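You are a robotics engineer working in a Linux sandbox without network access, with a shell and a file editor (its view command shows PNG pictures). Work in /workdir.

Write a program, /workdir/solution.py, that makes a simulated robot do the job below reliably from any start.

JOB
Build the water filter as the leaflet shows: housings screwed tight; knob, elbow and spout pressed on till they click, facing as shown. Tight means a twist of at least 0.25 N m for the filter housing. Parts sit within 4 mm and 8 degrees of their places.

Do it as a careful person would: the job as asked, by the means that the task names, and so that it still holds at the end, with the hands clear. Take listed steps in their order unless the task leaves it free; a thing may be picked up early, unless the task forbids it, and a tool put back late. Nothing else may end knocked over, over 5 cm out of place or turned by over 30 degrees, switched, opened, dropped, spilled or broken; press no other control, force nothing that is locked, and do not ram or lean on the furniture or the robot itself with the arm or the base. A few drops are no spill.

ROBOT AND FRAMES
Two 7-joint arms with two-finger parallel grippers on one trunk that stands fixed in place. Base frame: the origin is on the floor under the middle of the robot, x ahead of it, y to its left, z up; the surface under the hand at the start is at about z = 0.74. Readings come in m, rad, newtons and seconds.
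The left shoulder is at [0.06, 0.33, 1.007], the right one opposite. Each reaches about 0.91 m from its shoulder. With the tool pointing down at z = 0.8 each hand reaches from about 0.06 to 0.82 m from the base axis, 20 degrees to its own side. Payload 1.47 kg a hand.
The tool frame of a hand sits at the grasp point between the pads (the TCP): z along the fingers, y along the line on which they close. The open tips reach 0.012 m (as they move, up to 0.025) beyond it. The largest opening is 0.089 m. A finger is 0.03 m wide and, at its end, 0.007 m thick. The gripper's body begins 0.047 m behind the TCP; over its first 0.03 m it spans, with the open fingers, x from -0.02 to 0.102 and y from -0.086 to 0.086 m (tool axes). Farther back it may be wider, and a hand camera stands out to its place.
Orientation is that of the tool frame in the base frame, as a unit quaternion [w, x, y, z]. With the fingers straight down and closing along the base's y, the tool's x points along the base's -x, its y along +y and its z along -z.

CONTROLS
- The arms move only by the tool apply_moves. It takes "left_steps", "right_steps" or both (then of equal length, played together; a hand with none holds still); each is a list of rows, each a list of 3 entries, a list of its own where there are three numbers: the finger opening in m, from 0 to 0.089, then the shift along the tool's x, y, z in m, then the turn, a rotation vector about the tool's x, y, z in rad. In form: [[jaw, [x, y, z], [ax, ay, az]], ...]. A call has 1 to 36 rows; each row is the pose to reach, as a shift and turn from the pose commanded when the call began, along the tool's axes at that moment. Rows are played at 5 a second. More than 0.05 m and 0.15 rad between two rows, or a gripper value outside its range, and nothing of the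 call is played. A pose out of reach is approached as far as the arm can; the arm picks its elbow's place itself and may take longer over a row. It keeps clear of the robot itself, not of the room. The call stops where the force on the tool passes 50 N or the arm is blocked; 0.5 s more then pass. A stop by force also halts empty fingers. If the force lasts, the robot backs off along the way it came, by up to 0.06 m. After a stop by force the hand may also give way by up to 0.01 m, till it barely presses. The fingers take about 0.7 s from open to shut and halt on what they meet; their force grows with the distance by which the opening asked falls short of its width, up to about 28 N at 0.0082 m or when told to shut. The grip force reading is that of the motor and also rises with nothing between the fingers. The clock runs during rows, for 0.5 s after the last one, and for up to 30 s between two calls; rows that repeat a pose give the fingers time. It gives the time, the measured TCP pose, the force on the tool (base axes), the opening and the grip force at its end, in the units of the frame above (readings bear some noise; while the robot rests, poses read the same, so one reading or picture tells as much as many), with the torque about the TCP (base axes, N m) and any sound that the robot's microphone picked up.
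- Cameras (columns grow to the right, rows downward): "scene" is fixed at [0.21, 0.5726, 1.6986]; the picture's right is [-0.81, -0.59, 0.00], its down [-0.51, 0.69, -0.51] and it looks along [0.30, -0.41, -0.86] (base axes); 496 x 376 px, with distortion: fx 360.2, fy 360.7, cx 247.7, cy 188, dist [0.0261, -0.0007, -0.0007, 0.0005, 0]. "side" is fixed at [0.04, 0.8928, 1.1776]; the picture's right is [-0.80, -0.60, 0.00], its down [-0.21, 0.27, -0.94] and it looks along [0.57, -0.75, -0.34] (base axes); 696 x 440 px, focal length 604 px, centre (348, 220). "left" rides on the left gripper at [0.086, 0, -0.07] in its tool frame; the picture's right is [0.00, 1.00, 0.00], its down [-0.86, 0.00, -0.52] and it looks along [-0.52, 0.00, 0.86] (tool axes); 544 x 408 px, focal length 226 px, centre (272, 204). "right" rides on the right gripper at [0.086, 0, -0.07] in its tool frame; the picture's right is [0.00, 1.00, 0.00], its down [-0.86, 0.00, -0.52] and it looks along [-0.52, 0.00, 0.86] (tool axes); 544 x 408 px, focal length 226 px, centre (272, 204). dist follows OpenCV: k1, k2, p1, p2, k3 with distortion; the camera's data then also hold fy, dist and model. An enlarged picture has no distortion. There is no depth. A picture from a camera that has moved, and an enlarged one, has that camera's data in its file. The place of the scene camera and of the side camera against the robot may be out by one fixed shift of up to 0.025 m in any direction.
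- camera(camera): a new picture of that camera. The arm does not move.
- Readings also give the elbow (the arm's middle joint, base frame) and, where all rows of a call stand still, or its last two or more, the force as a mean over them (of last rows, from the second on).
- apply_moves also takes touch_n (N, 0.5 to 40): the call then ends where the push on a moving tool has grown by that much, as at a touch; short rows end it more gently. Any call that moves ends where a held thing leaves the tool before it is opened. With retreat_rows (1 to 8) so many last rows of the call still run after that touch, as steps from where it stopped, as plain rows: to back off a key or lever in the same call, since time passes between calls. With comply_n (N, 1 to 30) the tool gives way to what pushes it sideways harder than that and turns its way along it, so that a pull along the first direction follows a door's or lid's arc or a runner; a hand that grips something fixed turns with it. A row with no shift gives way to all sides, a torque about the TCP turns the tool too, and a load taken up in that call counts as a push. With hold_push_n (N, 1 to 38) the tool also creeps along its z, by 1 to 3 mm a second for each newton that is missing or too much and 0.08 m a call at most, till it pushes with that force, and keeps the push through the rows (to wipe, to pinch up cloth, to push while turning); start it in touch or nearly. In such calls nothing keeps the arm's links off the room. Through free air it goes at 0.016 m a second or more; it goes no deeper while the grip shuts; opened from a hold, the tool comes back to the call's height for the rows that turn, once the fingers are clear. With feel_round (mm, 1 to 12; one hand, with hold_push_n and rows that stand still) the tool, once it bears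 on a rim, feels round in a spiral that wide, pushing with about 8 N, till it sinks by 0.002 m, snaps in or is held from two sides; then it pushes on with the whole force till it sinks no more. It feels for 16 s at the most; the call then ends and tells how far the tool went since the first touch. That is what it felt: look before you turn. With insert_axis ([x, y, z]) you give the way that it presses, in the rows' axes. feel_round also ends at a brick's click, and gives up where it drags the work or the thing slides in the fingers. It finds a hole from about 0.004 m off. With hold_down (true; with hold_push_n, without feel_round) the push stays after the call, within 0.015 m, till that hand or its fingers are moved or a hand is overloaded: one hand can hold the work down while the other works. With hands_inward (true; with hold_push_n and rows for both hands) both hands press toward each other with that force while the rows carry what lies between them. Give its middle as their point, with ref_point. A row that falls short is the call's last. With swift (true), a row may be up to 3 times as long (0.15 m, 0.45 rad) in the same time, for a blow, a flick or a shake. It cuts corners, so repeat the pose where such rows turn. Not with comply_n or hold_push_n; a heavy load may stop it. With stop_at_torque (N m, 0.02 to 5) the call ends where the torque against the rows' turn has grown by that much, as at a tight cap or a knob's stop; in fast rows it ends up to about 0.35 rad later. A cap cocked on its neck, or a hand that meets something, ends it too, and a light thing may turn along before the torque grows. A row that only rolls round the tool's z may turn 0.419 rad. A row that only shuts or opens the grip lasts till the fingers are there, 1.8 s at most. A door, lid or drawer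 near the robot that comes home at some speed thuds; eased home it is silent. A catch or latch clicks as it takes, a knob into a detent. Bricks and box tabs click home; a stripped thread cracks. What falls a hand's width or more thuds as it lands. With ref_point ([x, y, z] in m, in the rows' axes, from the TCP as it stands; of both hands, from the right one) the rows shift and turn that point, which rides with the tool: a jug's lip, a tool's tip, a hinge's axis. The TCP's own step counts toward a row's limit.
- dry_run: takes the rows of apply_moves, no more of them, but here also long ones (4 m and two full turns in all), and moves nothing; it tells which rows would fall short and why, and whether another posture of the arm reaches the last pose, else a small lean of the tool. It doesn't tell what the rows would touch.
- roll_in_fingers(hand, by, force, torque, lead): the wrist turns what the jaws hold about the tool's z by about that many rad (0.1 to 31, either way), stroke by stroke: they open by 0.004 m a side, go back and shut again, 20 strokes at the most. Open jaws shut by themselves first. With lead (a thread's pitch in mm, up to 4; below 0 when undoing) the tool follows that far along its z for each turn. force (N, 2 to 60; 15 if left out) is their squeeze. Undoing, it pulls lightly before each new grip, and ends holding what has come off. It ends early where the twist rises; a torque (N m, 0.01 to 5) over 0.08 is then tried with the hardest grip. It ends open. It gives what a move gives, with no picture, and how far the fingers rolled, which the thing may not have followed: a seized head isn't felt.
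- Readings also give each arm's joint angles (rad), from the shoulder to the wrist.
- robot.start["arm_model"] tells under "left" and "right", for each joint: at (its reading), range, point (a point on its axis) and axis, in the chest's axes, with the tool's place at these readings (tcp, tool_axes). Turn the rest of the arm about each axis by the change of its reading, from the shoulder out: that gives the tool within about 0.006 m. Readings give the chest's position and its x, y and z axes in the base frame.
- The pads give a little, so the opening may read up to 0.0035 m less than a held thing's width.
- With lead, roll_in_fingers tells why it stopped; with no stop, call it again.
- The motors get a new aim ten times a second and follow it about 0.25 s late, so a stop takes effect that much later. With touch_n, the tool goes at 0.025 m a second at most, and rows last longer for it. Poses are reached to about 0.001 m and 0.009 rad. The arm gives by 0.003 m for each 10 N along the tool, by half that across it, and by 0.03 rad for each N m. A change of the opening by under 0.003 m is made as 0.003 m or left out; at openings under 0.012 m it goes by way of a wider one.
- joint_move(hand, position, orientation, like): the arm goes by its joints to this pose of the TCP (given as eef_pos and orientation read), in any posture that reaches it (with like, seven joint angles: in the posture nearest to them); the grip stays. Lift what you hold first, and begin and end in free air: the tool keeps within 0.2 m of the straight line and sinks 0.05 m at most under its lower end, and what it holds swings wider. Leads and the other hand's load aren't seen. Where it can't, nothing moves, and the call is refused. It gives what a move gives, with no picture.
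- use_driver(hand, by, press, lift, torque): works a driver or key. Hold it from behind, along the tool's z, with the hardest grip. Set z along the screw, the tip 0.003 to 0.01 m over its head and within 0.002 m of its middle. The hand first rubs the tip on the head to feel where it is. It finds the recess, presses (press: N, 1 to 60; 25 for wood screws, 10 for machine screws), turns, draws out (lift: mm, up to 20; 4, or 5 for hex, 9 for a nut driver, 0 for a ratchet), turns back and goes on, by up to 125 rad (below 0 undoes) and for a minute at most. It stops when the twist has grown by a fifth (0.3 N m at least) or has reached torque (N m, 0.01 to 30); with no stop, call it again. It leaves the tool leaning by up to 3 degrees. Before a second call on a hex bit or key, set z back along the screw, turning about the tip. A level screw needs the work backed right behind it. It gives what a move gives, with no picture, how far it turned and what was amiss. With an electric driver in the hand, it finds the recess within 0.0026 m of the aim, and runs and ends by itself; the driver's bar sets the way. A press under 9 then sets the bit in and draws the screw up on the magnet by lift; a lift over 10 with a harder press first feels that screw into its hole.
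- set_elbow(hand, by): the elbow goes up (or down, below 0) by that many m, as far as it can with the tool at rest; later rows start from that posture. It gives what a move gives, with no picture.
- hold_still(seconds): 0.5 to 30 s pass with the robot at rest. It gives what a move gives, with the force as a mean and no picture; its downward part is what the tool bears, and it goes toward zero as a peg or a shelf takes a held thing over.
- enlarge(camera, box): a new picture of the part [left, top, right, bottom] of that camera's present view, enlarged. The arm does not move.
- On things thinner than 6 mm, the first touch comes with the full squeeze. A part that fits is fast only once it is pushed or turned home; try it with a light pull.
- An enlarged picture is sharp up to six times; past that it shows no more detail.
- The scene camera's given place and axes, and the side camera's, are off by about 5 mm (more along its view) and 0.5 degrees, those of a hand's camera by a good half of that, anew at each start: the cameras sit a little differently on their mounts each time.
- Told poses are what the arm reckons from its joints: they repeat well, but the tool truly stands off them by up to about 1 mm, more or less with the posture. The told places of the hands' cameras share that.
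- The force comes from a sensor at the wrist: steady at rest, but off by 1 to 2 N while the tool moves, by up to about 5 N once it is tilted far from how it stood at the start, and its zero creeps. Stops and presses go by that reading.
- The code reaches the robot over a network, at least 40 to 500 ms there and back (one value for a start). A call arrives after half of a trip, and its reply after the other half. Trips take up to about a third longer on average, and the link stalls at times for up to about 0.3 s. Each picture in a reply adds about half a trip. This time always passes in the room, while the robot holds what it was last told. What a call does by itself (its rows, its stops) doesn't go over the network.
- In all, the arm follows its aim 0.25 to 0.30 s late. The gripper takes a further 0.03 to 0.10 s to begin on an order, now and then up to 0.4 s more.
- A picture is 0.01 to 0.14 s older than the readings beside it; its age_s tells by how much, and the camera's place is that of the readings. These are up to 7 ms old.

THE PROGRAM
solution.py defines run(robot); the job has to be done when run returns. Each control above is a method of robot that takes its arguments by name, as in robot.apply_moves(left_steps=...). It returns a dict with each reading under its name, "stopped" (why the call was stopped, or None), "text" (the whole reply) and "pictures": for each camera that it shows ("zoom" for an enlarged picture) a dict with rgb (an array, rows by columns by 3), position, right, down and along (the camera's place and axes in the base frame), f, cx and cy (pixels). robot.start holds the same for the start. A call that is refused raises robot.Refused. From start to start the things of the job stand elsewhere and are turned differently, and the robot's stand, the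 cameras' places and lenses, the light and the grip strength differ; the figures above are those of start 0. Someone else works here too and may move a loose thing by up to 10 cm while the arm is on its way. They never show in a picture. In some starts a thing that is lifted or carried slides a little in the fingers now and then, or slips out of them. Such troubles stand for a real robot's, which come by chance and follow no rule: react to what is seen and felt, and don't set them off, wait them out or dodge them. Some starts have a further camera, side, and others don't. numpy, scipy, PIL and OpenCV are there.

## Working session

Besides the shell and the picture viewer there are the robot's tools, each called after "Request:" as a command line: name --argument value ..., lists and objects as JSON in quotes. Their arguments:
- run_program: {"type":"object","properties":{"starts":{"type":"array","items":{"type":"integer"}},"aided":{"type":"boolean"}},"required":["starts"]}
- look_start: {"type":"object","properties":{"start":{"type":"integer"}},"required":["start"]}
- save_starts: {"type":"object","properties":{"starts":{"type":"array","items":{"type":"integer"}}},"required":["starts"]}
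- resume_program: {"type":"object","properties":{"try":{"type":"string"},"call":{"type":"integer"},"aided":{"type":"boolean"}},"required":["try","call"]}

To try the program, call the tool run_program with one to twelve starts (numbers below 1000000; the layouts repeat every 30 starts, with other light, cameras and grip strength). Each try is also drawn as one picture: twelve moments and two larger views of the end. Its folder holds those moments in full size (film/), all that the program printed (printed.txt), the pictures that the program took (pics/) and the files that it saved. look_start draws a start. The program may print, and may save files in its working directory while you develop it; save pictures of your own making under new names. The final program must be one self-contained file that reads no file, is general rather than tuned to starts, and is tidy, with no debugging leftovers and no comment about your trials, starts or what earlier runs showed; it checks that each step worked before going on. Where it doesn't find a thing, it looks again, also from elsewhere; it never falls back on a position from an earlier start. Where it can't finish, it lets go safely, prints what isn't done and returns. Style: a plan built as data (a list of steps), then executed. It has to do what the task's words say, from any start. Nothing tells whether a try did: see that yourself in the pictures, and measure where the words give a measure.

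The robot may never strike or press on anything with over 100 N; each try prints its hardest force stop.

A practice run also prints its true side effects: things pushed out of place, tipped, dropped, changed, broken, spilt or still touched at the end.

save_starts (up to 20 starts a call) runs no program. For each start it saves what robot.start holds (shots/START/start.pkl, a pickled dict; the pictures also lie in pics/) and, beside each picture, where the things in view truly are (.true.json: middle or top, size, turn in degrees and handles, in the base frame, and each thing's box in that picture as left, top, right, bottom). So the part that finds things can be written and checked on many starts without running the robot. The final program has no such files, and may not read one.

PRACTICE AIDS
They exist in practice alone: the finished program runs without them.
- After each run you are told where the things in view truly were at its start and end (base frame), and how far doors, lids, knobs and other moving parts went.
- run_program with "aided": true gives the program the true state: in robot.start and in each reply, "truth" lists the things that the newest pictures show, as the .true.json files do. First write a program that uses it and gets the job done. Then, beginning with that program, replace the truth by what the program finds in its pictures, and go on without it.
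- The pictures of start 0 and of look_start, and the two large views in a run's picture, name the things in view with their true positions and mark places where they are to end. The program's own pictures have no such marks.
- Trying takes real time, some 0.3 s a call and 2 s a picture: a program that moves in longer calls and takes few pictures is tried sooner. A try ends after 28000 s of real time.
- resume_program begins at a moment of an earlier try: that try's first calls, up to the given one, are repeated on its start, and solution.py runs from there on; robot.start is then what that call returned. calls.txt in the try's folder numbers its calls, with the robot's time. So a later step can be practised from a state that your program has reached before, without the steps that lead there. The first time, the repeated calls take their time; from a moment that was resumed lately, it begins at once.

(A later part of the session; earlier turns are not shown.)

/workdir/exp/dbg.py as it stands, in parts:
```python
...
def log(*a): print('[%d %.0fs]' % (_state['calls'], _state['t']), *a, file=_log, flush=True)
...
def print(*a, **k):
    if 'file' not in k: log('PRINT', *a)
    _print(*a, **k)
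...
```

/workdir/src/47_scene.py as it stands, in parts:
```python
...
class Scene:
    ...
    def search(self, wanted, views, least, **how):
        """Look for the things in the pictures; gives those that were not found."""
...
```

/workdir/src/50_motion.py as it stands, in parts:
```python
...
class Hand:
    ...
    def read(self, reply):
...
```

View /tmp/m.png

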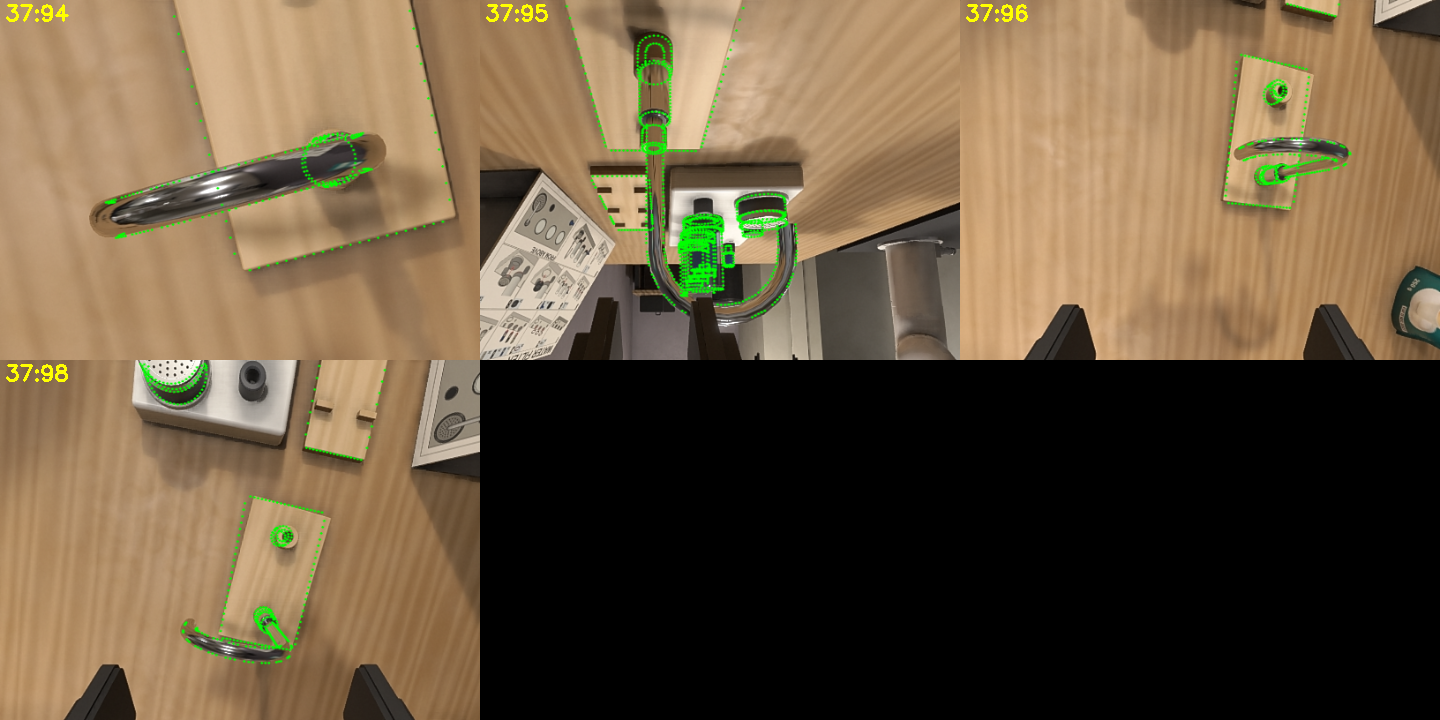

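```bash
cd /workdir; cat > /tmp/sp.py <<'E'
import re,glob,numpy as np
P=lambda l:np.array([float(x) for x in re.search(r'\. [lr] \[([^\]]*)\]',l).group(1).split()])
F=lambda l:np.array([float(x) for x in re.search(r'F \[([^\]]*)\]',l).group(1).split()])
Wd=lambda l:float(re.search(r' w([\d.]+) F',l).group(1))
for f in sorted(glob.glob('/workdir/runs/0[12][0-9]_start*/log.txt'))[-70:]:
    L=open(f).read().split('\n')
    for i,l in enumerate(L):
        if 'TAKE' in l and 'spout' in l:
            C=[m for m in L[i+1:i+40] if '  . ' in m]
            for k in range(1,len(C)-1):
                if 8<Wd(C[k])<11 and Wd(C[k-1])>15:
                    print(f.split('/')[3],l[l.index('spout')+6:][:48],'shut',(F(C[k])-F(C[k-1])).round(1),'lift',(F(C[k+1])-F(C[k-1])).round(1),'dp',((P(C[k+1])-P(C[k]))*1000).round(1)); break
E
python3 /tmp/sp.py
```

```text
015_start4 r c0.7 g0.0 w9 p-10 [yaw-179 lean9>yaw-179 lean9 shut [0.  0.1 0.1] lift [ 0.1  0.  -2.1] dp [-0.1  0.2 34.5]
015_start5 r c1.4 g0.0 w9 p-10 [yaw-179 lean9>yaw-179 lean9 shut [ 0.  -0.1 -0.1] lift [ 0.1 -0.1 -0.9] dp [-0.3  0.  35.1]
016_start0 r c5.9 g0.0 w9 p-50 [yaw94 lean50>yaw90 lean50]  shut [-0.1 -0.1 -0.1] lift [ 0.  -0.1 -0.1] dp [-0.1  0.   0. ]
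016_start0 r c5.9 g0.0 w9 p-50 [yaw98 lean49>yaw90 lean50]  shut [ 0.3  0.  -0.1] lift [ 0.3  0.  -0.2] dp [0. 0. 0.]
016_start0 r c5.9 g0.0 w9 p-50 [yaw99 lean49>yaw90 lean50]  shut [0.3 0.2 0.1] lift [0.3 0.3 0.1] dp [0. 0. 0.]
016_start0 r c5.9 g0.0 w9 p-50 [yaw93 lean50>yaw90 lean50]  shut [0.1 0.  0.1] lift [ 0.2 -0.2  0.1] dp [0. 0. 0.]
016_start0 r c5.9 g0.0 w9 p-50 [yaw86 lean50>yaw90 lean50]  shut [0.3 0.3 0.5] lift [0.3 0.3 0.9] dp [-0.1 -0.1  0. ]
016_start0 r c5.9 g0.0 w9 p-50 [yaw95 lean50>yaw90 lean50]  shut [ 0.2  0.1 -0.1] lift [0.1 0.2 0. ] dp [0. 0. 0.]
016_start0 r c5.9 g0.0 w9 p-50 [yaw96 lean49>yaw90 lean50]  shut [0.  0.1 0.1] lift [0.2 0.3 0. ] dp [0. 0. 0.]
016_start0 r c5.9 g0.0 w9 p-50 [yaw99 lean49>yaw90 lean50]  shut [ 0.   0.  -0.2] lift [ 0.   0.  -0.1] dp [ 0.   0.1 -0.1]
016_start0 r c5.9 g0.0 w9 p-50 [yaw95 lean49>yaw90 lean50]  shut [ 0.4 -0.3  0.1] lift [ 0.5 -0.2  0.2] dp [0. 0. 0.]
016_start0 r c5.9 g0.0 w9 p-50 [yaw100 lean49>yaw90 lean50] shut [ 0.   0.1 -0.2] lift [-0.3  0.2 -0.1] dp [0.1 0.1 0.1]
016_start0 r c5.9 g0.0 w9 p-50 [yaw95 lean50>yaw90 lean50]  shut [-0.1  0.1  0.1] lift [-0.1  0.1  0.1] dp [0.1 0.  0. ]
016_start1 r c5.9 g0.0 w9 p-50 [yaw101 lean50>yaw89 lean50] shut [ 0.1 -0.1  0. ] lift [-0.1 -0.1  0.1] dp [0. 0. 0.]
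016_start1 r c5.9 g0.0 w9 p-50 [yaw104 lean50>yaw89 lean50] shut [0.1 0.2 0.2] lift [0.6 0.  0.1] dp [0.  0.1 0. ]
016_start1 r c5.9 g0.0 w9 p-50 [yaw99 lean49>yaw89 lean50]  shut [0.4 0.2 0.2] lift [0.4 0.2 0.1] dp [0. 0. 0.]
016_start1 r c5.9 g0.0 w9 p-50 [yaw103 lean49>yaw89 lean50] shut [ 0.   0.1 -0.1] lift [-0.1  0.  -0.2] dp [ 0.  -0.1  0. ]
016_start1 r c5.9 g0.0 w9 p-50 [yaw105 lean49>yaw89 lean50] shut [ 0.2  0.1 -0.2] lift [ 0.2  0.2 -0.2] dp [0. 0. 0.]
016_start1 r c5.9 g0.0 w9 p-50 [yaw103 lean49>yaw89 lean50] shut [ 0.4 -0.2  0.2] lift [ 0.  -0.5  0.1] dp [-0.1  0.   0. ]
016_start1 r c5.9 g0.0 w9 p-50 [yaw108 lean48>yaw89 lean50] shut [0.  0.3 0.1] lift [-0.1  0.2  0.2] dp [0. 0. 0.]
016_start1 r c5.9 g0.0 w9 p-50 [yaw117 lean48>yaw89 lean50] shut [-0.8 -0.4  0. ] lift [-0.7 -0.4  0.3] dp [0. 0. 0.]
016_start1 r c5.9 g0.0 w9 p-50 [yaw114 lean48>yaw89 lean50] shut [-0.5  0.1  0.7] lift [-0.4  0.2  0.6] dp [0. 0. 0.]
016_start1 r c5.9 g0.0 w9 p-50 [yaw114 lean48>yaw89 lean50] shut [ 0.3 -0.2  0. ] lift [0.1 0.  0.1] dp [0. 0. 0.]
016_start1 r c5.9 g0.0 w9 p-50 [yaw105 lean49>yaw89 lean50] shut [0.2 0.2 0.2] lift [0.1 0.2 0.1] dp [0.  0.1 0. ]
016_start2 r c6.0 g0.0 w9 p-50 [yaw96 lean50>yaw89 lean50]  shut [0. 0. 0.] lift [0.  0.  0.1] dp [0. 0. 0.]
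016_start2 r c6.0 g0.0 w9 p-50 [yaw98 lean49>yaw89 lean50]  shut [ 0.1 -0.1 -0.1] lift [ 0.2  0.1 -0.2] dp [0. 0. 0.]
016_start2 r c6.0 g0.0 w9 p-50 [yaw99 lean50>yaw89 lean50]  shut [0.  0.  0.1] lift [-0.1  0.1  0. ] dp [0. 0. 0.]
016_start2 r c6.0 g0.0 w9 p-50 [yaw103 lean50>yaw89 lean50] shut [0.1 0.1 0.5] lift [0.1 0.  0.4] dp [0. 0. 0.]
016_start2 r c6.0 g0.0 w9 p-50 [yaw98 lean50>yaw89 lean50]  shut [ 0.   0.4 -0.1] lift [0.  0.2 0. ] dp [0.  0.1 0. ]
016_start2 r c6.0 g0.0 w9 p-50 [yaw97 lean50>yaw89 lean50]  shut [0.2 0.  0. ] lift [ 0.2 -0.1 -0.1] dp [0.1 0.  0. ]
016_start2 r c6.0 g0.0 w9 p-50 [yaw92 lean50>yaw89 lean50]  shut [ 0.3 -0.2  0.3] lift [ 0.2 -0.1  0.2] dp [0. 0. 0.]
016_start2 r c6.0 g0.0 w9 p-50 [yaw93 lean50>yaw89 lean50]  shut [ 0.6 -0.2  0.3] lift [ 0.6 -0.4  0.4] dp [-0.1  0.   0. ]
016_start2 r c6.0 g0.0 w9 p-50 [yaw99 lean50>yaw89 lean50]  shut [0.2 0.  0.2] lift [ 0.  -0.1  0. ] dp [-0.1  0.1  0. ]
016_start2 r c6.0 g0.0 w9 p-50 [yaw94 lean50>yaw89 lean50]  shut [0.3 0.1 0. ] lift [0.1 0.1 0.1] dp [0. 0. 0.]
016_start2 r c6.0 g0.0 w9 p-50 [yaw100 lean50>yaw89 lean50] shut [0.9 0.4 0.8] lift [0.9 0.6 1.1] dp [-0.1  0.   0. ]
016_start4 r c6.0 g0.0 w9 p-50 [yaw90 lean50>yaw90 lean50]  shut [ 0.  -0.1  0. ] lift [ 0.1 -0.1  0. ] dp [0.1 0.  0.1]
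016_start4 r c6.0 g0.0 w9 p-50 [yaw96 lean49>yaw90 lean50]  shut [0.  0.  0.1] lift [0.1 0.  0. ] dp [0. 0. 0.]
016_start4 r c6.0 g0.0 w9 p-50 [yaw93 lean50>yaw90 lean50]  shut [0.2 0.  0.1] lift [ 0.3 -0.1  0.2] dp [0.1 0.  0. ]
016_start4 r c6.0 g0.0 w9 p-50 [yaw94 lean50>yaw90 lean50]  shut [ 0.5  0.  -0.1] lift [ 0.6 -0.1  0.1] dp [0. 0. 0.]
016_start4 r c6.0 g0.0 w9 p-50 [yaw90 lean50>yaw90 lean50]  shut [ 0.2  0.  -0.1] lift [0.3 0.1 0. ] dp [0. 0. 0.]
016_start4 r c6.0 g0.0 w9 p-50 [yaw90 lean50>yaw90 lean50]  shut [ 0.  -0.2  0. ] lift [ 0.2 -0.2  0.1] dp [0. 0. 0.]
016_start4 r c6.0 g0.0 w9 p-50 [yaw92 lean50>yaw90 lean50]  shut [ 0.4 -0.2 -0.1] lift [ 0.5 -0.2 -0.1] dp [0.  0.1 0. ]
016_start4 r c6.0 g0.0 w9 p-50 [yaw86 lean50>yaw90 lean50]  shut [0.2 0.  0. ] lift [-0.1  0.   0. ] dp [-0.1  0.1  0. ]
016_start4 r c6.0 g0.0 w9 p-50 [yaw94 lean50>yaw90 lean50]  shut [-0.2  0.   0.3] lift [-0.3  0.   0.4] dp [0. 0. 0.]
016_start4 r c6.0 g0.0 w9 p-50 [yaw94 lean50>yaw90 lean50]  shut [ 0.4 -0.1  0.1] lift [ 0.4 -0.1 -0.1] dp [0.1 0.  0. ]
016_start4 r c6.0 g0.0 w9 p-50 [yaw89 lean51>yaw90 lean50]  shut [ 0.3  0.  -0.1] lift [ 0.  -0.1  0.1] dp [0. 0. 0.]
016_start5 r c6.2 g0.0 w9 p-50 [yaw90 lean50>yaw90 lean50]  shut [0.2 0.  0.1] lift [0.2 0.  0. ] dp [0. 0. 0.]
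016_start5 r c6.2 g0.0 w9 p-50 [yaw86 lean49>yaw90 lean50]  shut [ 0.2 -0.1  0.1] lift [ 0.1 -0.2  0. ] dp [0. 0. 0.]
016_start5 r c6.2 g0.0 w9 p-50 [yaw89 lean50>yaw90 lean50]  shut [ 0.2 -0.2  0.1] lift [ 0.1 -0.2  0.1] dp [-0.1  0.   0. ]
016_start5 r c6.2 g0.0 w9 p-50 [yaw86 lean49>yaw90 lean50]  shut [0.3 0.  0. ] lift [0.3 0.  0. ] dp [0.1 0.  0. ]
016_start5 r c6.2 g0.0 w9 p-50 [yaw86 lean49>yaw90 lean50]  shut [ 0.3  0.  -0.1] lift [ 0.4 -0.1  0. ] dp [0. 0. 0.]
016_start5 r c6.2 g0.0 w9 p-50 [yaw92 lean49>yaw90 lean50]  shut [ 0.5 -0.1  0. ] lift [ 0.6 -0.2  0. ] dp [0. 0. 0.]
016_start5 r c6.2 g0.0 w9 p-50 [yaw90 lean49>yaw90 lean50]  shut [ 0.7 -0.2  0. ] lift [ 0.4 -0.2  0.1] dp [0.1 0.  0. ]
016_start5 r c6.2 g0.0 w9 p-50 [yaw89 lean49>yaw90 lean50]  shut [ 0.4 -0.1  0.1] lift [ 0.6 -0.2  0.4] dp [-0.1  0.   0. ]
016_start5 r c6.2 g0.0 w9 p-50 [yaw89 lean48>yaw90 lean50]  shut [ 0.1 -0.1  0.4] lift [ 0.  -0.1  0.4] dp [-0.1  0.   0. ]
016_start5 r c6.2 g0.0 w9 p-50 [yaw90 lean48>yaw90 lean50]  shut [ 0.3 -0.1 -0.1] lift [ 0.3 -0.1 -0.2] dp [0. 0. 0.]
016_start7 r c6.0 g0.0 w9 p-50 [yaw86 lean50>yaw89 lean50]  shut [0. 0. 0.] lift [ 0.1 -0.1  0. ] dp [0. 0. 0.]
016_start7 r c6.0 g0.0 w9 p-50 [yaw78 lean50>yaw89 lean50]  shut [0.7 0.  0. ] lift [ 0.8 -0.1  0. ] dp [-0.1  0.1  0. ]
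016_start7 r c6.0 g0.0 w9 p-50 [yaw85 lean50>yaw89 lean50]  shut [-0.1  0.  -0.1] lift [ 0.1  0.1 -0.1] dp [0. 0. 0.]
016_start7 r c6.0 g0.0 w9 p-50 [yaw89 lean50>yaw89 lean50]  shut [ 0.1  0.  -0.1] lift [ 0.  -0.1 -0.1] dp [0. 0. 0.]
016_start7 r c6.0 g0.0 w9 p-50 [yaw84 lean50>yaw89 lean50]  shut [ 0.6  0.1 -0.1] lift [0.6 0.  0. ] dp [0.  0.1 0. ]
016_start7 r c6.0 g0.0 w9 p-50 [yaw85 lean49>yaw89 lean50]  shut [ 0.3  0.1 -0.1] lift [ 0.3  0.1 -0.1] dp [0. 0. 0.]
016_start7 r c6.0 g0.0 w9 p-50 [yaw86 lean49>yaw89 lean50]  shut [-0.3 -0.2 -0.2] lift [-0.2 -0.3 -0.2] dp [0.1 0.1 0.1]
016_start7 r c6.0 g0.0 w9 p-50 [yaw97 lean49>yaw89 lean50]  shut [0.4 0.  0. ] lift [0.4 0.  0. ] dp [0. 0. 0.]
016_start7 r c6.0 g0.0 w9 p-50 [yaw90 lean49>yaw89 lean50]  shut [ 0.2 -0.1  0.1] lift [ 0.1 -0.2  0. ] dp [0.  0.  0.1]
016_start7 r c6.0 g0.0 w9 p-50 [yaw84 lean49>yaw89 lean50]  shut [ 0.6 -0.1  0. ] lift [ 0.5 -0.1  0. ] dp [-0.1  0.1  0. ]
016_start7 r c6.0 g0.0 w9 p-50 [yaw84 lean49>yaw89 lean50]  shut [ 0.  -0.2  0.2] lift [ 0.2 -0.1  0.2] dp [0. 0. 0.]
017_start1 r c5.9 g0.0 w9 p-50 [yaw101 lean50>yaw89 lean50] shut [-0.3  0.2 -0.4] lift [-0.1  0.1 -1. ] dp [ 0.1  0.  33.9]
017_start2 r c6.0 g0.0 w9 p-50 [yaw96 lean50>yaw89 lean50]  shut [-0.9 -0.8  0. ] lift [-0.4 -0.3 -0.9] dp [ 0.2  0.4 34.9]
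019_start10 r c6.0 g0.0 w9 p-50 [yaw88 lean50>yaw90 lean50]  shut [ 0.3  0.1 -0.2] lift [ 0.1  0.  -1.1] dp [-0.1  0.1 34.7]
019_start16 r c6.1 g0.0 w9 p-50 [yaw89 lean50>yaw90 lean50]  shut [0.1 0.2 0.2] lift [ 0.1  0.3 -1.2] dp [ 0.7  0.  35.1]
019_start17 r c6.0 g0.0 w9 p-50 [yaw84 lean50>yaw90 lean50]  shut [-0.6 -0.1  0. ] lift [ 0.1 -0.1 -1. ] dp [-0.3 -0.3 35.1]
019_start18 r c6.0 g0.0 w9 p-50 [yaw90 lean50>yaw89 lean50]  shut [-0.1  0.2  0.1] lift [ 0.   0.1 -0.8] dp [-0.2 -0.1 34.7]
020_start17 r c6.0 g0.0 w9 p-50 [yaw84 lean50>yaw87 lean50]  shut [ 0.1  0.1 -0.1] lift [ 0.3  0.3 -0.8] dp [-0.1  0.  35.3]
020_start17 r c6.0 g0.0 w9 p-50 [yaw84 lean49>yaw89 lean50]  shut [0.4 0.  0.1] lift [ 0.1  0.1 -0.7] dp [ 0.2 -0.5 35. ]
020_start17 r c5.6 g0.0 w9 p50 [yaw-80 lean50>yaw-92 lean50] shut [-2.2 -0.6  0. ] lift [0.3 0.4 0.8] dp [0.9 0.3 1.2]
020_start17 r c5.6 g0.0 w9 p50 [yaw-80 lean50>yaw-90 lean50] shut [2.4 0.2 0.1] lift [-0.4  0.2 -0.7] dp [-0.8  0.8 34.6]
020_start17 r c5.6 g0.0 w9 p50 [yaw-89 lean50>yaw-92 lean50] shut [-2.8 -0.1  0.7] lift [-0.4  0.7  0.4] dp [ 1.  -0.2  1.4]
020_start17 r c5.6 g0.0 w9 p50 [yaw-88 lean50>yaw-90 lean50] shut [ 2.1 -0.1 -0.1] lift [-0.3 -0.1 -1. ] dp [-1.3  0.5 34.8]
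020_start19 r c6.0 g0.0 w9 p-50 [yaw79 lean49>yaw89 lean50]  shut [ 0.2  0.1 -0.1] lift [ 0.   0.1 -1.1] dp [-0.2  0.2 34.5]
020_start30 r c5.9 g0.0 w9 p-50 [yaw95 lean50>yaw91 lean50]  shut [-0.2  0.1 -0.2] lift [ 0.   0.1 -0.8] dp [-0.2  0.2 35. ]
020_start34 r c6.0 g0.0 w9 p-50 [yaw90 lean50>yaw90 lean50]  shut [-0.1 -0.2  0.1] lift [ 0.   0.  -1.2] dp [ 0.   0.3 34.1]
020_start34 r c5.6 g0.0 w9 p50 [yaw-78 lean50>yaw-91 lean50] shut [-1.  -0.3  0.4] lift [ 0.  -0.2  0.1] dp [0.1 0.  0. ]
020_start34 r c5.6 g0.0 w9 p50 [yaw-74 lean50>yaw-92 lean50] shut [-1.4 -0.5  0. ] lift [-3.8 -2.6 -0.3] dp [-1.  -0.2 -0.1]
020_start34 r c5.6 g0.0 w9 p50 [yaw-73 lean50>yaw-92 lean50] shut [-1.  -0.4  0.1] lift [ 0.2  0.2 -0.2] dp [ 0.7  0.5 34.5]
020_start34 r c5.6 g0.0 w9 p50 [yaw-72 lean50>yaw-91 lean50] shut [ 2.8  1.  -0.2] lift [ 0.3 -0.1 -1. ] dp [-1.5 -0.5 34.5]
021_start31 r c5.9 g0.0 w9 p-50 [yaw101 lean50>yaw90 lean50] shut [1.1 0.  1.2] lift [ 0.4 -0.2 -1.3] dp [-0.7 -0.5 34.5]
021_start32 r c6.0 g0.0 w9 p-50 [yaw96 lean50>yaw89 lean49]  shut [-0.1  0.2 -0.2] lift [-0.2  0.1 -1.1] dp [ 0.1 -0.6 34.7]
021_start32 r c6.6 g3.0 w9 p40 [yaw-77 lean40>yaw-105 lean40 shut [-0.8  0.3 -0.2] lift [-0.4  0.3 -1.1] dp [-0.3  0.1 35.5]
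021_start40 r c6.0 g0.0 w9 p-50 [yaw88 lean50>yaw89 lean50]  shut [0.1 0.1 0.2] lift [-0.1  0.3 -0.5] dp [ 0.7  0.1 34.5]
021_start41 r c6.0 g0.0 w9 p-50 [yaw88 lean50>yaw89 lean50]  shut [0.1 0.1 0.1] lift [ 0.2  0.1 -0.6] dp [-0.6  0.  34.9]
021_start42 r c6.4 g0.0 w9 p-50 [yaw92 lean50>yaw90 lean50]  shut [0.1 0.1 0. ] lift [ 0.2  0.1 -0.3] dp [ 0.4  0.2 35.3]
021_start43 r c6.0 g0.0 w9 p-50 [yaw82 lean50>yaw89 lean50]  shut [ 0.5 -0.1  0. ] lift [-0.1  0.1 -0.8] dp [-0.3  0.3 34.7]
021_start44 r c6.0 g0.0 w9 p-50 [yaw89 lean49>yaw90 lean49]  shut [ 0.2 -0.3  0. ] lift [ 0.2 -0.1 -0.8] dp [-0.3  0.3 34.5]
021_start45 r c6.0 g0.0 w9 p-50 [yaw89 lean50>yaw90 lean50]  shut [0.3 0.  0.1] lift [ 0.1  0.  -0.8] dp [ 0.4 -0.8 34.8]
021_start47 r c6.0 g0.0 w9 p-50 [yaw84 lean50>yaw89 lean50]  shut [ 0.3  0.2 -0.1] lift [-0.4  0.3 -0.5] dp [-0.1 -0.6 35.2]
021_start48 r c6.0 g0.0 w9 p-50 [yaw91 lean50>yaw90 lean50]  shut [ 0.  -0.1  0. ] lift [ 0.2  0.  -1.1] dp [-0.3  0.5 34.7]
021_start49 r c6.0 g0.0 w9 p-50 [yaw79 lean50>yaw89 lean50]  shut [ 0.5 -0.2  0. ] lift [ 0.5 -0.2 -0.8] dp [-0.3  0.4 35.3]
022_start33 r c5.9 g0.0 w9 p-50 [yaw100 lean50>yaw89 lean49] shut [ 0.3 -0.1  0. ] lift [ 0.1 -0.3 -0.8] dp [ 0.3 -0.1 35. ]
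022_start34 r c6.0 g0.0 w9 p-50 [yaw90 lean50>yaw89 lean50]  shut [0.4 0.  0.9] lift [ 0.1  0.1 -1.2] dp [-0.5  0.3 35. ]
022_start35 r c6.0 g0.0 w9 p-50 [yaw90 lean50>yaw90 lean50]  shut [0.5 0.1 0.1] lift [ 0.  -0.1 -0.5] dp [-0.3  0.5 34.7]
022_start36 r c5.9 g0.0 w9 p-50 [yaw79 lean50>yaw89 lean50]  shut [0.  0.1 0. ] lift [-0.2  0.  -0.5] dp [ 0.6  0.3 35.2]
022_start37 r c6.0 g0.0 w9 p-50 [yaw88 lean50>yaw89 lean50]  shut [0.2 0.  0.1] lift [ 0.   0.1 -2.1] dp [ 0.  -0.1 34.5]
022_start38 r c5.9 g0.0 w9 p-50 [yaw100 lean50>yaw89 lean50] shut [0.3 0.1 0.2] lift [ 0.4  0.1 -0.7] dp [-0.4  0.4 35. ]
022_start39 r c6.0 g0.0 w9 p-50 [yaw89 lean50>yaw89 lean50]  shut [0.3 0.  0. ] lift [ 0.   0.  -0.8] dp [-0.6 -0.1 35.4]
022_start46 r c6.1 g0.0 w9 p-50 [yaw87 lean50>yaw89 lean50]  shut [0.2 0.1 0. ] lift [ 0.1 -0.1 -0.6] dp [-0.5 -0.5 35.1]
022_start73 r c6.0 g0.0 w9 p-50 [yaw83 lean50>yaw90 lean50]  shut [0.4 0.2 0.1] lift [-0.1  0.2 -0.7] dp [ 0.   0.  35.1]
022_start76 r c6.1 g0.0 w9 p-50 [yaw89 lean50>yaw90 lean50]  shut [-0.1  0.1  0. ] lift [-0.2  0.1 -0.5] dp [ 0.  -0.3 35. ]
```

```bash
cd /workdir; for f in runs/02[0-2]_start*/log.txt; do grep -m1 "claim spout" $f | sed -E 's/\[[0-9]+ [0-9]+s\] claim//; s/\[[^]]*\] z[-0-9.]*//g; s/spout//g; s/LEFT.*//' | tr -s ' ' | tr -d '\n'; echo -n " ;"; done; echo; cat src/45_finding.py | sed -n 60,150p
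```

```text
 0.54  ; 0.52 | 0.37  ; 0.48 | 0.25  ; 0.55  ; 0.56 | 0.36  ; 0.53  ; 0.56  ; 0.54 | 0.36  ; 0.57  ; 0.59  ; 0.51  ; 0.44  ; 0.61 | 0.27  ; 0.61  ; 0.58  ; 0.52  ; 0.48  ; 0.56 | 0.28  ; 0.54  ; 0.57 | 0.30 | 0.26  ; 0.55  ; 0.61 | 0.27  ; 0.55  ; 0.51  ; 0.59 | 0.30  ; 0.48  ; 0.58  ; 0.66 | 0.25  ; 0.56  ; 0.55  ; 0.51 | 0.31 | 0.26  ; 0.55 | 0.26  ; 0.53  ; 0.55 | 0.34  ; 0.51 | 0.34 | 0.25  ; 0.61  ;

    def match(self, kind, T):
        shares = [self.share(colour, carry(T, points)) for colour, points in kind.colours]
        if kind.reach < 0.1:
            ground = self.share("ground", halo(kind, T))
            return (np.mean(shares, axis=0) + np.min(shares, axis=0)) / 2 * np.sqrt(ground)
        return np.mean(shares, axis=0)

    def places(self, kind, rests, yaws):
        """The likeliest places by colour alone, best first, each with the poses worth trying there."""
        groups = resting_poses(kind, rests, yaws)
        matches = [np.stack([self.match(kind, T) for T in group]) for group in groups]
        best = cv2.GaussianBlur(np.concatenate(matches).max(0), (0, 0), 0.8)
        cells = np.argwhere((best == maximum_filter(best, 5)) & (best > 0.2))
        for i, j in sorted(cells, key=lambda cell: -best[cell[0], cell[1]]):
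            poses = []
            for group, match in zip(groups, matches):
                near = match[:, max(i - 2, 0):i + 3, max(j - 2, 0):j + 3]
                by_yaw = near.max((1, 2))
                peaks = np.flatnonzero(by_yaw >= maximum_filter(by_yaw, 3, mode="wrap"))
                for k in sorted(peaks, key=lambda k: -by_yaw[k])[:3]:
                    cell = np.array(np.unravel_index(near[k].argmax(), near[k].shape)) + np.maximum((i - 2, j - 2), 0)
                    if by_yaw[k] > 0.75 * best[i, j]:
                        poses.append(shift(*(self.corner + CELL * cell)) @ group[k])
            yield poses


def colour_share(colour, points, views, screens):
    values = np.concatenate([v.lookup(v.colour(colour), v.project(points)[v.shows(points, screens)])
                             for v in views] + [[]])
    return values.sum() / 255 / (len(values) + 0.2 * len(points))


def colour_fit(kind, T, views, screens=()):
    """How well the pictures show the part's colours where T puts it."""
    return float(np.mean([colour_share(colour, carry(T, points), views, screens) for colour, points in kind.colours]))


def examine(kind, poses, views, screens=()):
    """Fit the best of some rough poses to the pictures, and score it by edges and colour."""
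    views = [v for v in views if v.may_show(kind, poses[0])]
    tries = []
    for T in poses:
        spans = (8, 8, 0, 0, 0, 0 if kind.round and abs(T[2, 2]) > 0.99 else 10)
        begin, edges = sweep(kind, T, views, spans, screens)
        colour = colour_fit(kind, moved(T, kind, begin), views, screens)
        tries.append((edges * np.sqrt(colour) * (1.1 if T[2, 2] > 0.99 else 1), T, spans, begin))
    best = max(tries, key=lambda one: one[0])
    rivals = [one for one in tries if one[0] > 0.8 * best[0] and abs(one[1][2, 2] - best[1][2, 2]) > 0.2]
    finalists = [best] + sorted(rivals, key=lambda one: -one[0])[:1]
    return max((judged(kind, *fit(kind, T, views, spans, screens=screens, begin=begin), views, screens)
                for _, T, spans, begin in finalists), key=lambda find: find.score)


def examine_leaning(kind, T, views, screens=()):
    """Fit a part near a rough pose, where it may lean on something."""
    views, pivot = [v for v in views if v.may_show(kind, T)], raised(T @ pose(kind.centre), 0.005)
    spans = (8, 8, 8, 20, 20, 0 if kind.round else 20)
    begin = sweep(kind, raised(T, 0.005), views, spans, screens, pivot)[0]
    T, support = fit(kind, raised(T, 0.005), views, spans, (4, 3, 2, 1.2, 0.7), screens, pivot, begin)
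    return judged(kind, T, 0.85 * support, views, screens)


def judged(kind, T, support, views, screens):
    """Score a fitted pose by its edges, its colours and the bare ground round it.

    The leaflet is printed with edges all over, so its colours count for more.
    """
    colour = colour_fit(kind, T, views, screens)
    if kind is LEAFLET:
        return Find(colour ** 3 * ramp(support, 0, 0.35), kind, T)
    alone = 1.0
    if kind.reach < 0.1:
        ground = colour_share("ground", halo(kind, T), views, [*screens, *Thing(kind, T).placed_solids()])
        alone = ramp(ground, -0.3, 0.5) * (carry(T, kind.cloud)[:, 2].min() > TABLE - 3 * MM)
    return Find(support * np.sqrt(colour) * alone, kind, T)


def pad_outline(opening):
    """Points and tangents along the edges of the two pads, in the tool's frame."""
    tip, points, tangents = tip_reach(opening) - 0.8 * MM, [], []
    for y in (-opening / 2, opening / 2):
        for start, way, length in (((-14.7 * MM, y, tip - 3 * MM), -Z, 20),
                                   ((-12 * MM, y, tip), X, 24),
                                   ((14.7 * MM, y + np.sign(y) * 1.5 * MM, tip), np.sign(y) * Y, 4)):
            points.append(np.array(start) + np.arange(length)[:, None] * MM * way)
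            tangents.append(np.tile(way, (length, 1)))
    return np.vstack(points), np.vstack(tangents)


def calibrate(hand, base, base_views, pad_view):
```

```bash
cd /workdir; grep -n "housing\|claim\|doubtful" runs/022_start34/log.txt | grep -v HELD | cut -c1-260 | sed -n 1,48p
```

```text
15:[24 40s] claim base 0.40 [ 0.565 -0.001  0.764] z1.0 LEFT []
34:[48 89s] claim sealing r 0.95 [0.699 0.034 0.762] z1.0 | sealing r 0.91 [ 0.7   -0.136  0.762] z1.0 | sealing r 0.90 [ 0.7   -0.051  0.762] z1.0 LEFT []
35:[48 89s] claim leaflet 0.74 [0.886 0.038 0.87 ] z1.0 | leaflet 0.43 [ 0.882 -0.03   0.87 ] z1.0 | leaflet 0.37 [0.888 0.086 0.87 ] z1.0 LEFT []
36:[48 89s] claim spout 0.48 [ 0.586 -0.337  0.832] z1.0 LEFT ['spout']
37:[48 89s] claim drip grat 0.79 [0.345 0.09  0.747] z1.0 | white car 0.78 [0.772 0.451 0.777] z1.0 | tap knob 0.76 [ 0.735 -0.217  0.75 ] z1.0 | end plug 0.69 [0.685 0.261 0.749] z1.0 | blue cart 0.68 [0.429 0.071 0.777] z1.0 | drip grat 0.66 [0.623 0.33  0.7
42:[56 120s] claim spout 0.48 [ 0.586 -0.337  0.832] z1.0 LEFT ['spout']
43:[56 120s] claim filter ho 0.49 [ 0.389 -0.06   0.767] z-0.0 | inlet elb 0.34 [ 0.597 -0.284  0.748] z0.0 | inlet elb 0.26 [ 0.577 -0.288  0.748] z0.0 LEFT ['filter housing', 'inlet elbow']
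50:[66 149s] claim spout 0.48 [ 0.586 -0.337  0.832] z1.0 LEFT []
51:[66 149s] claim inlet elb 0.70 [ 0.592 -0.285  0.76 ] z0.0 | filter ho 0.50 [ 0.39  -0.06   0.767] z-0.0 | inlet elb 0.41 [ 0.573 -0.289  0.759] z0.0 LEFT []
298:[271 559s] TAKE [ 0.39  -0.06   0.767] filter housing r c6.6 g1.7 w52 p-50 [yaw-66 lean41>yaw119 lean50] to [ 0.385 -0.045  0.74 ]
304:[276 574s] locate v61 filter housing  sup 0.50 col 0.83 moved [ 0.1 -0.9  0. ] [-0.  -0.   0.3] TRUTH-est [ 0.3  0.3 -0.4] tilt 92 yaw -67.0
317:[286 596s] held v62 filter housing True moved [1.  0.3 0.4] [ 0.1 -1.9 -0.1] TRUTH-est [-0.   1.5  1.5] tilt 0 yaw -60.0
321:[289 603s] LOWERED filter housing True [-0.2 -0.6  0.6]
324:[291 608s] TAKE [ 0.385 -0.045  0.789] filter housing l c0.5 g0.0 w52 p0 [yaw119 lean0>yaw45 lean0] to [0.589 0.12  0.787]
329:[296 622s] locate v63 filter housing  sup 0.53 col 0.46 moved [ 0.6 -3.   0. ] [0. 0. 0.] TRUTH-est [-0.6  2.   0. ] tilt 0 yaw -60.0
338:[304 639s] held v64 filter housing True moved [-0.9  0.1 -0. ] [-0.2 -1.9 -0. ] TRUTH-est [1.1 0.3 0.9] tilt 0 yaw -134.0
343:[308 656s] LOWERED filter housing True [-0.4 -0.3 -1.6]
351:[315 754s] DONE housing screwed onto the left neck
355:[318 758s] TAKE [ 0.388 -0.233  0.767] filter housing r c8.6 g1.7 w52 p-50 [yaw-126 lean43>yaw105 lean50] to [ 0.385 -0.135  0.74 ]
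360:[323 769s] locate v66 filter housing  sup 0.61 col 0.71 moved [-0.1  0.5  0. ] [0.  0.  0.1] TRUTH-est [ 0.5  0.7 -0.4] tilt 92 yaw -114.0
373:[333 791s] held v67 filter housing True moved [0.6 0.3 0.4] [-0.3 -1.6  0.3] TRUTH-est [0.1 1.  1.3] tilt 0 yaw -60.0
379:[338 801s] LOWERED filter housing True [ 0.2 -0.6  1.2]
382:[340 806s] TAKE [ 0.385 -0.135  0.789] filter housing r c0.5 g0.0 w52 p0 [yaw120 lean0>yaw105 lean0] to [0.59  0.035 0.787]
385:[343 809s] locate v68 filter housing  sup 0.41 col 0.44 moved [ 1.9 -3.8  0. ] [0. 0. 0.] TRUTH-est [-0.9  1.8  0. ] tilt 0 yaw -60.0
386:[343 809s] PRINT housing screwed onto the: the filter housing is not where it was
391:[350 822s] doubtful v71 []
392:[350 822s] claim filter ho 0.43 [ 0.385 -0.137  0.789] z1.0 | filter ho 0.35 [ 0.383 -0.138  0.789] z1.0 | filter ho 0.35 [ 0.383 -0.138  0.789] z1.0 | filter ho 0.35 [ 0.386 -0.137  0.788] z1.0 LEFT []
396:[353 832s] TAKE [ 0.385 -0.137  0.789] filter housing r c0.5 g0.0 w52 p0 [yaw105 lean0>yaw105 lean0] to [0.59  0.035 0.787]
399:[356 837s] locate v73 filter housing  sup 0.42 col 0.49 moved [ 1.  -2.2  0. ] [0. 0. 0.] TRUTH-est [-0.4  2.3  0. ] tilt 0 yaw -60.0
400:[356 837s] PRINT housing screwed onto the: the filter housing is not where it was
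407:[365 856s] doubtful v76 []
408:[365 856s] claim filter ho 0.35 [ 0.385 -0.137  0.789] z1.0 | filter ho 0.29 [ 0.383 -0.138  0.789] z1.0 | filter ho 0.29 [ 0.383 -0.138  0.789] z1.0 | filter ho 0.29 [ 0.383 -0.138  0.789] z1.0 LEFT ['filter housing']
414:[375 874s] doubtful v81 []
415:[375 874s] claim filter ho 0.34 [ 0.386 -0.137  0.789] z1.0 | filter ho 0.33 [ 0.386 -0.137  0.789] z1.0 | filter ho 0.33 [ 0.386 -0.137  0.789] z1.0 | filter ho 0.28 [ 0.386 -0.137  0.788] z1.0 | filter ho 0.28 [ 0.386 -0.137  0.788] z1.0 | filter ho 0.28
422:[386 901s] doubtful v86 []
423:[386 901s] claim filter ho 0.34 [ 0.386 -0.137  0.789] z1.0 | filter ho 0.34 [ 0.386 -0.137  0.789] z1.0 | filter ho 0.34 [ 0.386 -0.137  0.789] z1.0 | filter ho 0.29 [ 0.386 -0.137  0.788] z1.0 | filter ho 0.29 [ 0.386 -0.137  0.788] z1.0 | filter ho 0.29
429:[395 930s] doubtful v90 []
430:[395 930s] claim filter ho 0.35 [ 0.386 -0.137  0.789] z1.0 | filter ho 0.35 [ 0.386 -0.137  0.789] z1.0 | filter ho 0.35 [ 0.386 -0.137  0.789] z1.0 | filter ho 0.31 [ 0.386 -0.137  0.788] z1.0 | filter ho 0.31 [ 0.386 -0.137  0.788] z1.0 | filter ho 0.31
436:[404 958s] doubtful v94 []
437:[404 958s] claim filter ho 0.36 [ 0.386 -0.137  0.789] z1.0 | filter ho 0.36 [ 0.386 -0.137  0.789] z1.0 | filter ho 0.35 [ 0.386 -0.137  0.789] z1.0 | filter ho 0.31 [ 0.386 -0.137  0.789] z1.0 | filter ho 0.31 [ 0.386 -0.137  0.789] z1.0 | filter ho 0.31
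438:[404 958s] PRINT housing screwed onto the: the filter housing was not found
442:[407 976s] TAKE [ 0.368 -0.401  0.767] filter housing l c10.5 g0.0 w52 p-30 [yaw167 lean62>yaw-135 lean29] to [ 0.4   -0.225  0.74 ]
445:[410 984s] locate v96 filter housing  sup 0.55 col 0.81 moved [-0.7  0.5  0. ] [-0.  0. -0.] TRUTH-est [-0.1 -0.2 -0.4] tilt 92 yaw 142.0
457:[419 1005s] held v97 filter housing True moved [-0.2 -0.3 -0.1] [ 0.3  0.8 -0.1] TRUTH-est [0.7 0.2 0.8] tilt 1 yaw 30.0
461:[422 1012s] LOWERED filter housing True [ 0.2 -0.1  0.7]
464:[424 1016s] TAKE [ 0.4   -0.225  0.789] filter housing r c0.7 g0.0 w52 p0 [yaw-150 lean0>yaw105 lean0] to [0.59  0.035 0.787]
469:[429 1032s] locate v98 filter housing  sup 0.45 col 0.47 moved [ 0.5 -0.7  0. ] [0. 0. 0.] TRUTH-est [-0.5 -0.3  0. ] tilt 0 yaw 30.0
478:[437 1050s] held v99 filter housing True moved [-1.1  0.   0. ] [-0.1  0.3  0. ] TRUTH-est [0.4 0.7 1.1] tilt 0 yaw -75.0
```

```bash
cd /workdir; cat tools/show.py; python3 tools/show.py 022 34:68 34:71 34:73 34:76 34:63 34:98
```

```text
# show.py run start:view ...   overlays of held thing / scene
exec(open('/workdir/tools/lib.py').read())
ims=[]; run=sys.argv[1]
for a in sys.argv[2:]:
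    n,k=map(int,a.split(':')); hands={s:Hand(FakeRobot(n),s) for s in ('left','right')}
    v=load_view(f'/workdir/runs/{run}_start{n}/v{k:03d}.pkl',hands); S=restore(v,hands); d=v.saved
    th=[(KINDS[d['held']],v.tool@d['hold'])] if d['held'] else [(t.kind,t.pose) for t in S.things if t.kind not in (LEAFLET,BASE) and v.may_show(t.kind,t.pose)]
    W=int(os.environ.get('W',480)); im=cv2.resize(draw(v,th,1),(W,W*3//4)); cv2.putText(im,a,(5,20),0,.7,(0,255,255),2); ims.append(im)
montage(ims,min(len(ims),int(os.environ.get('C',3))),'/tmp/m.png')
```

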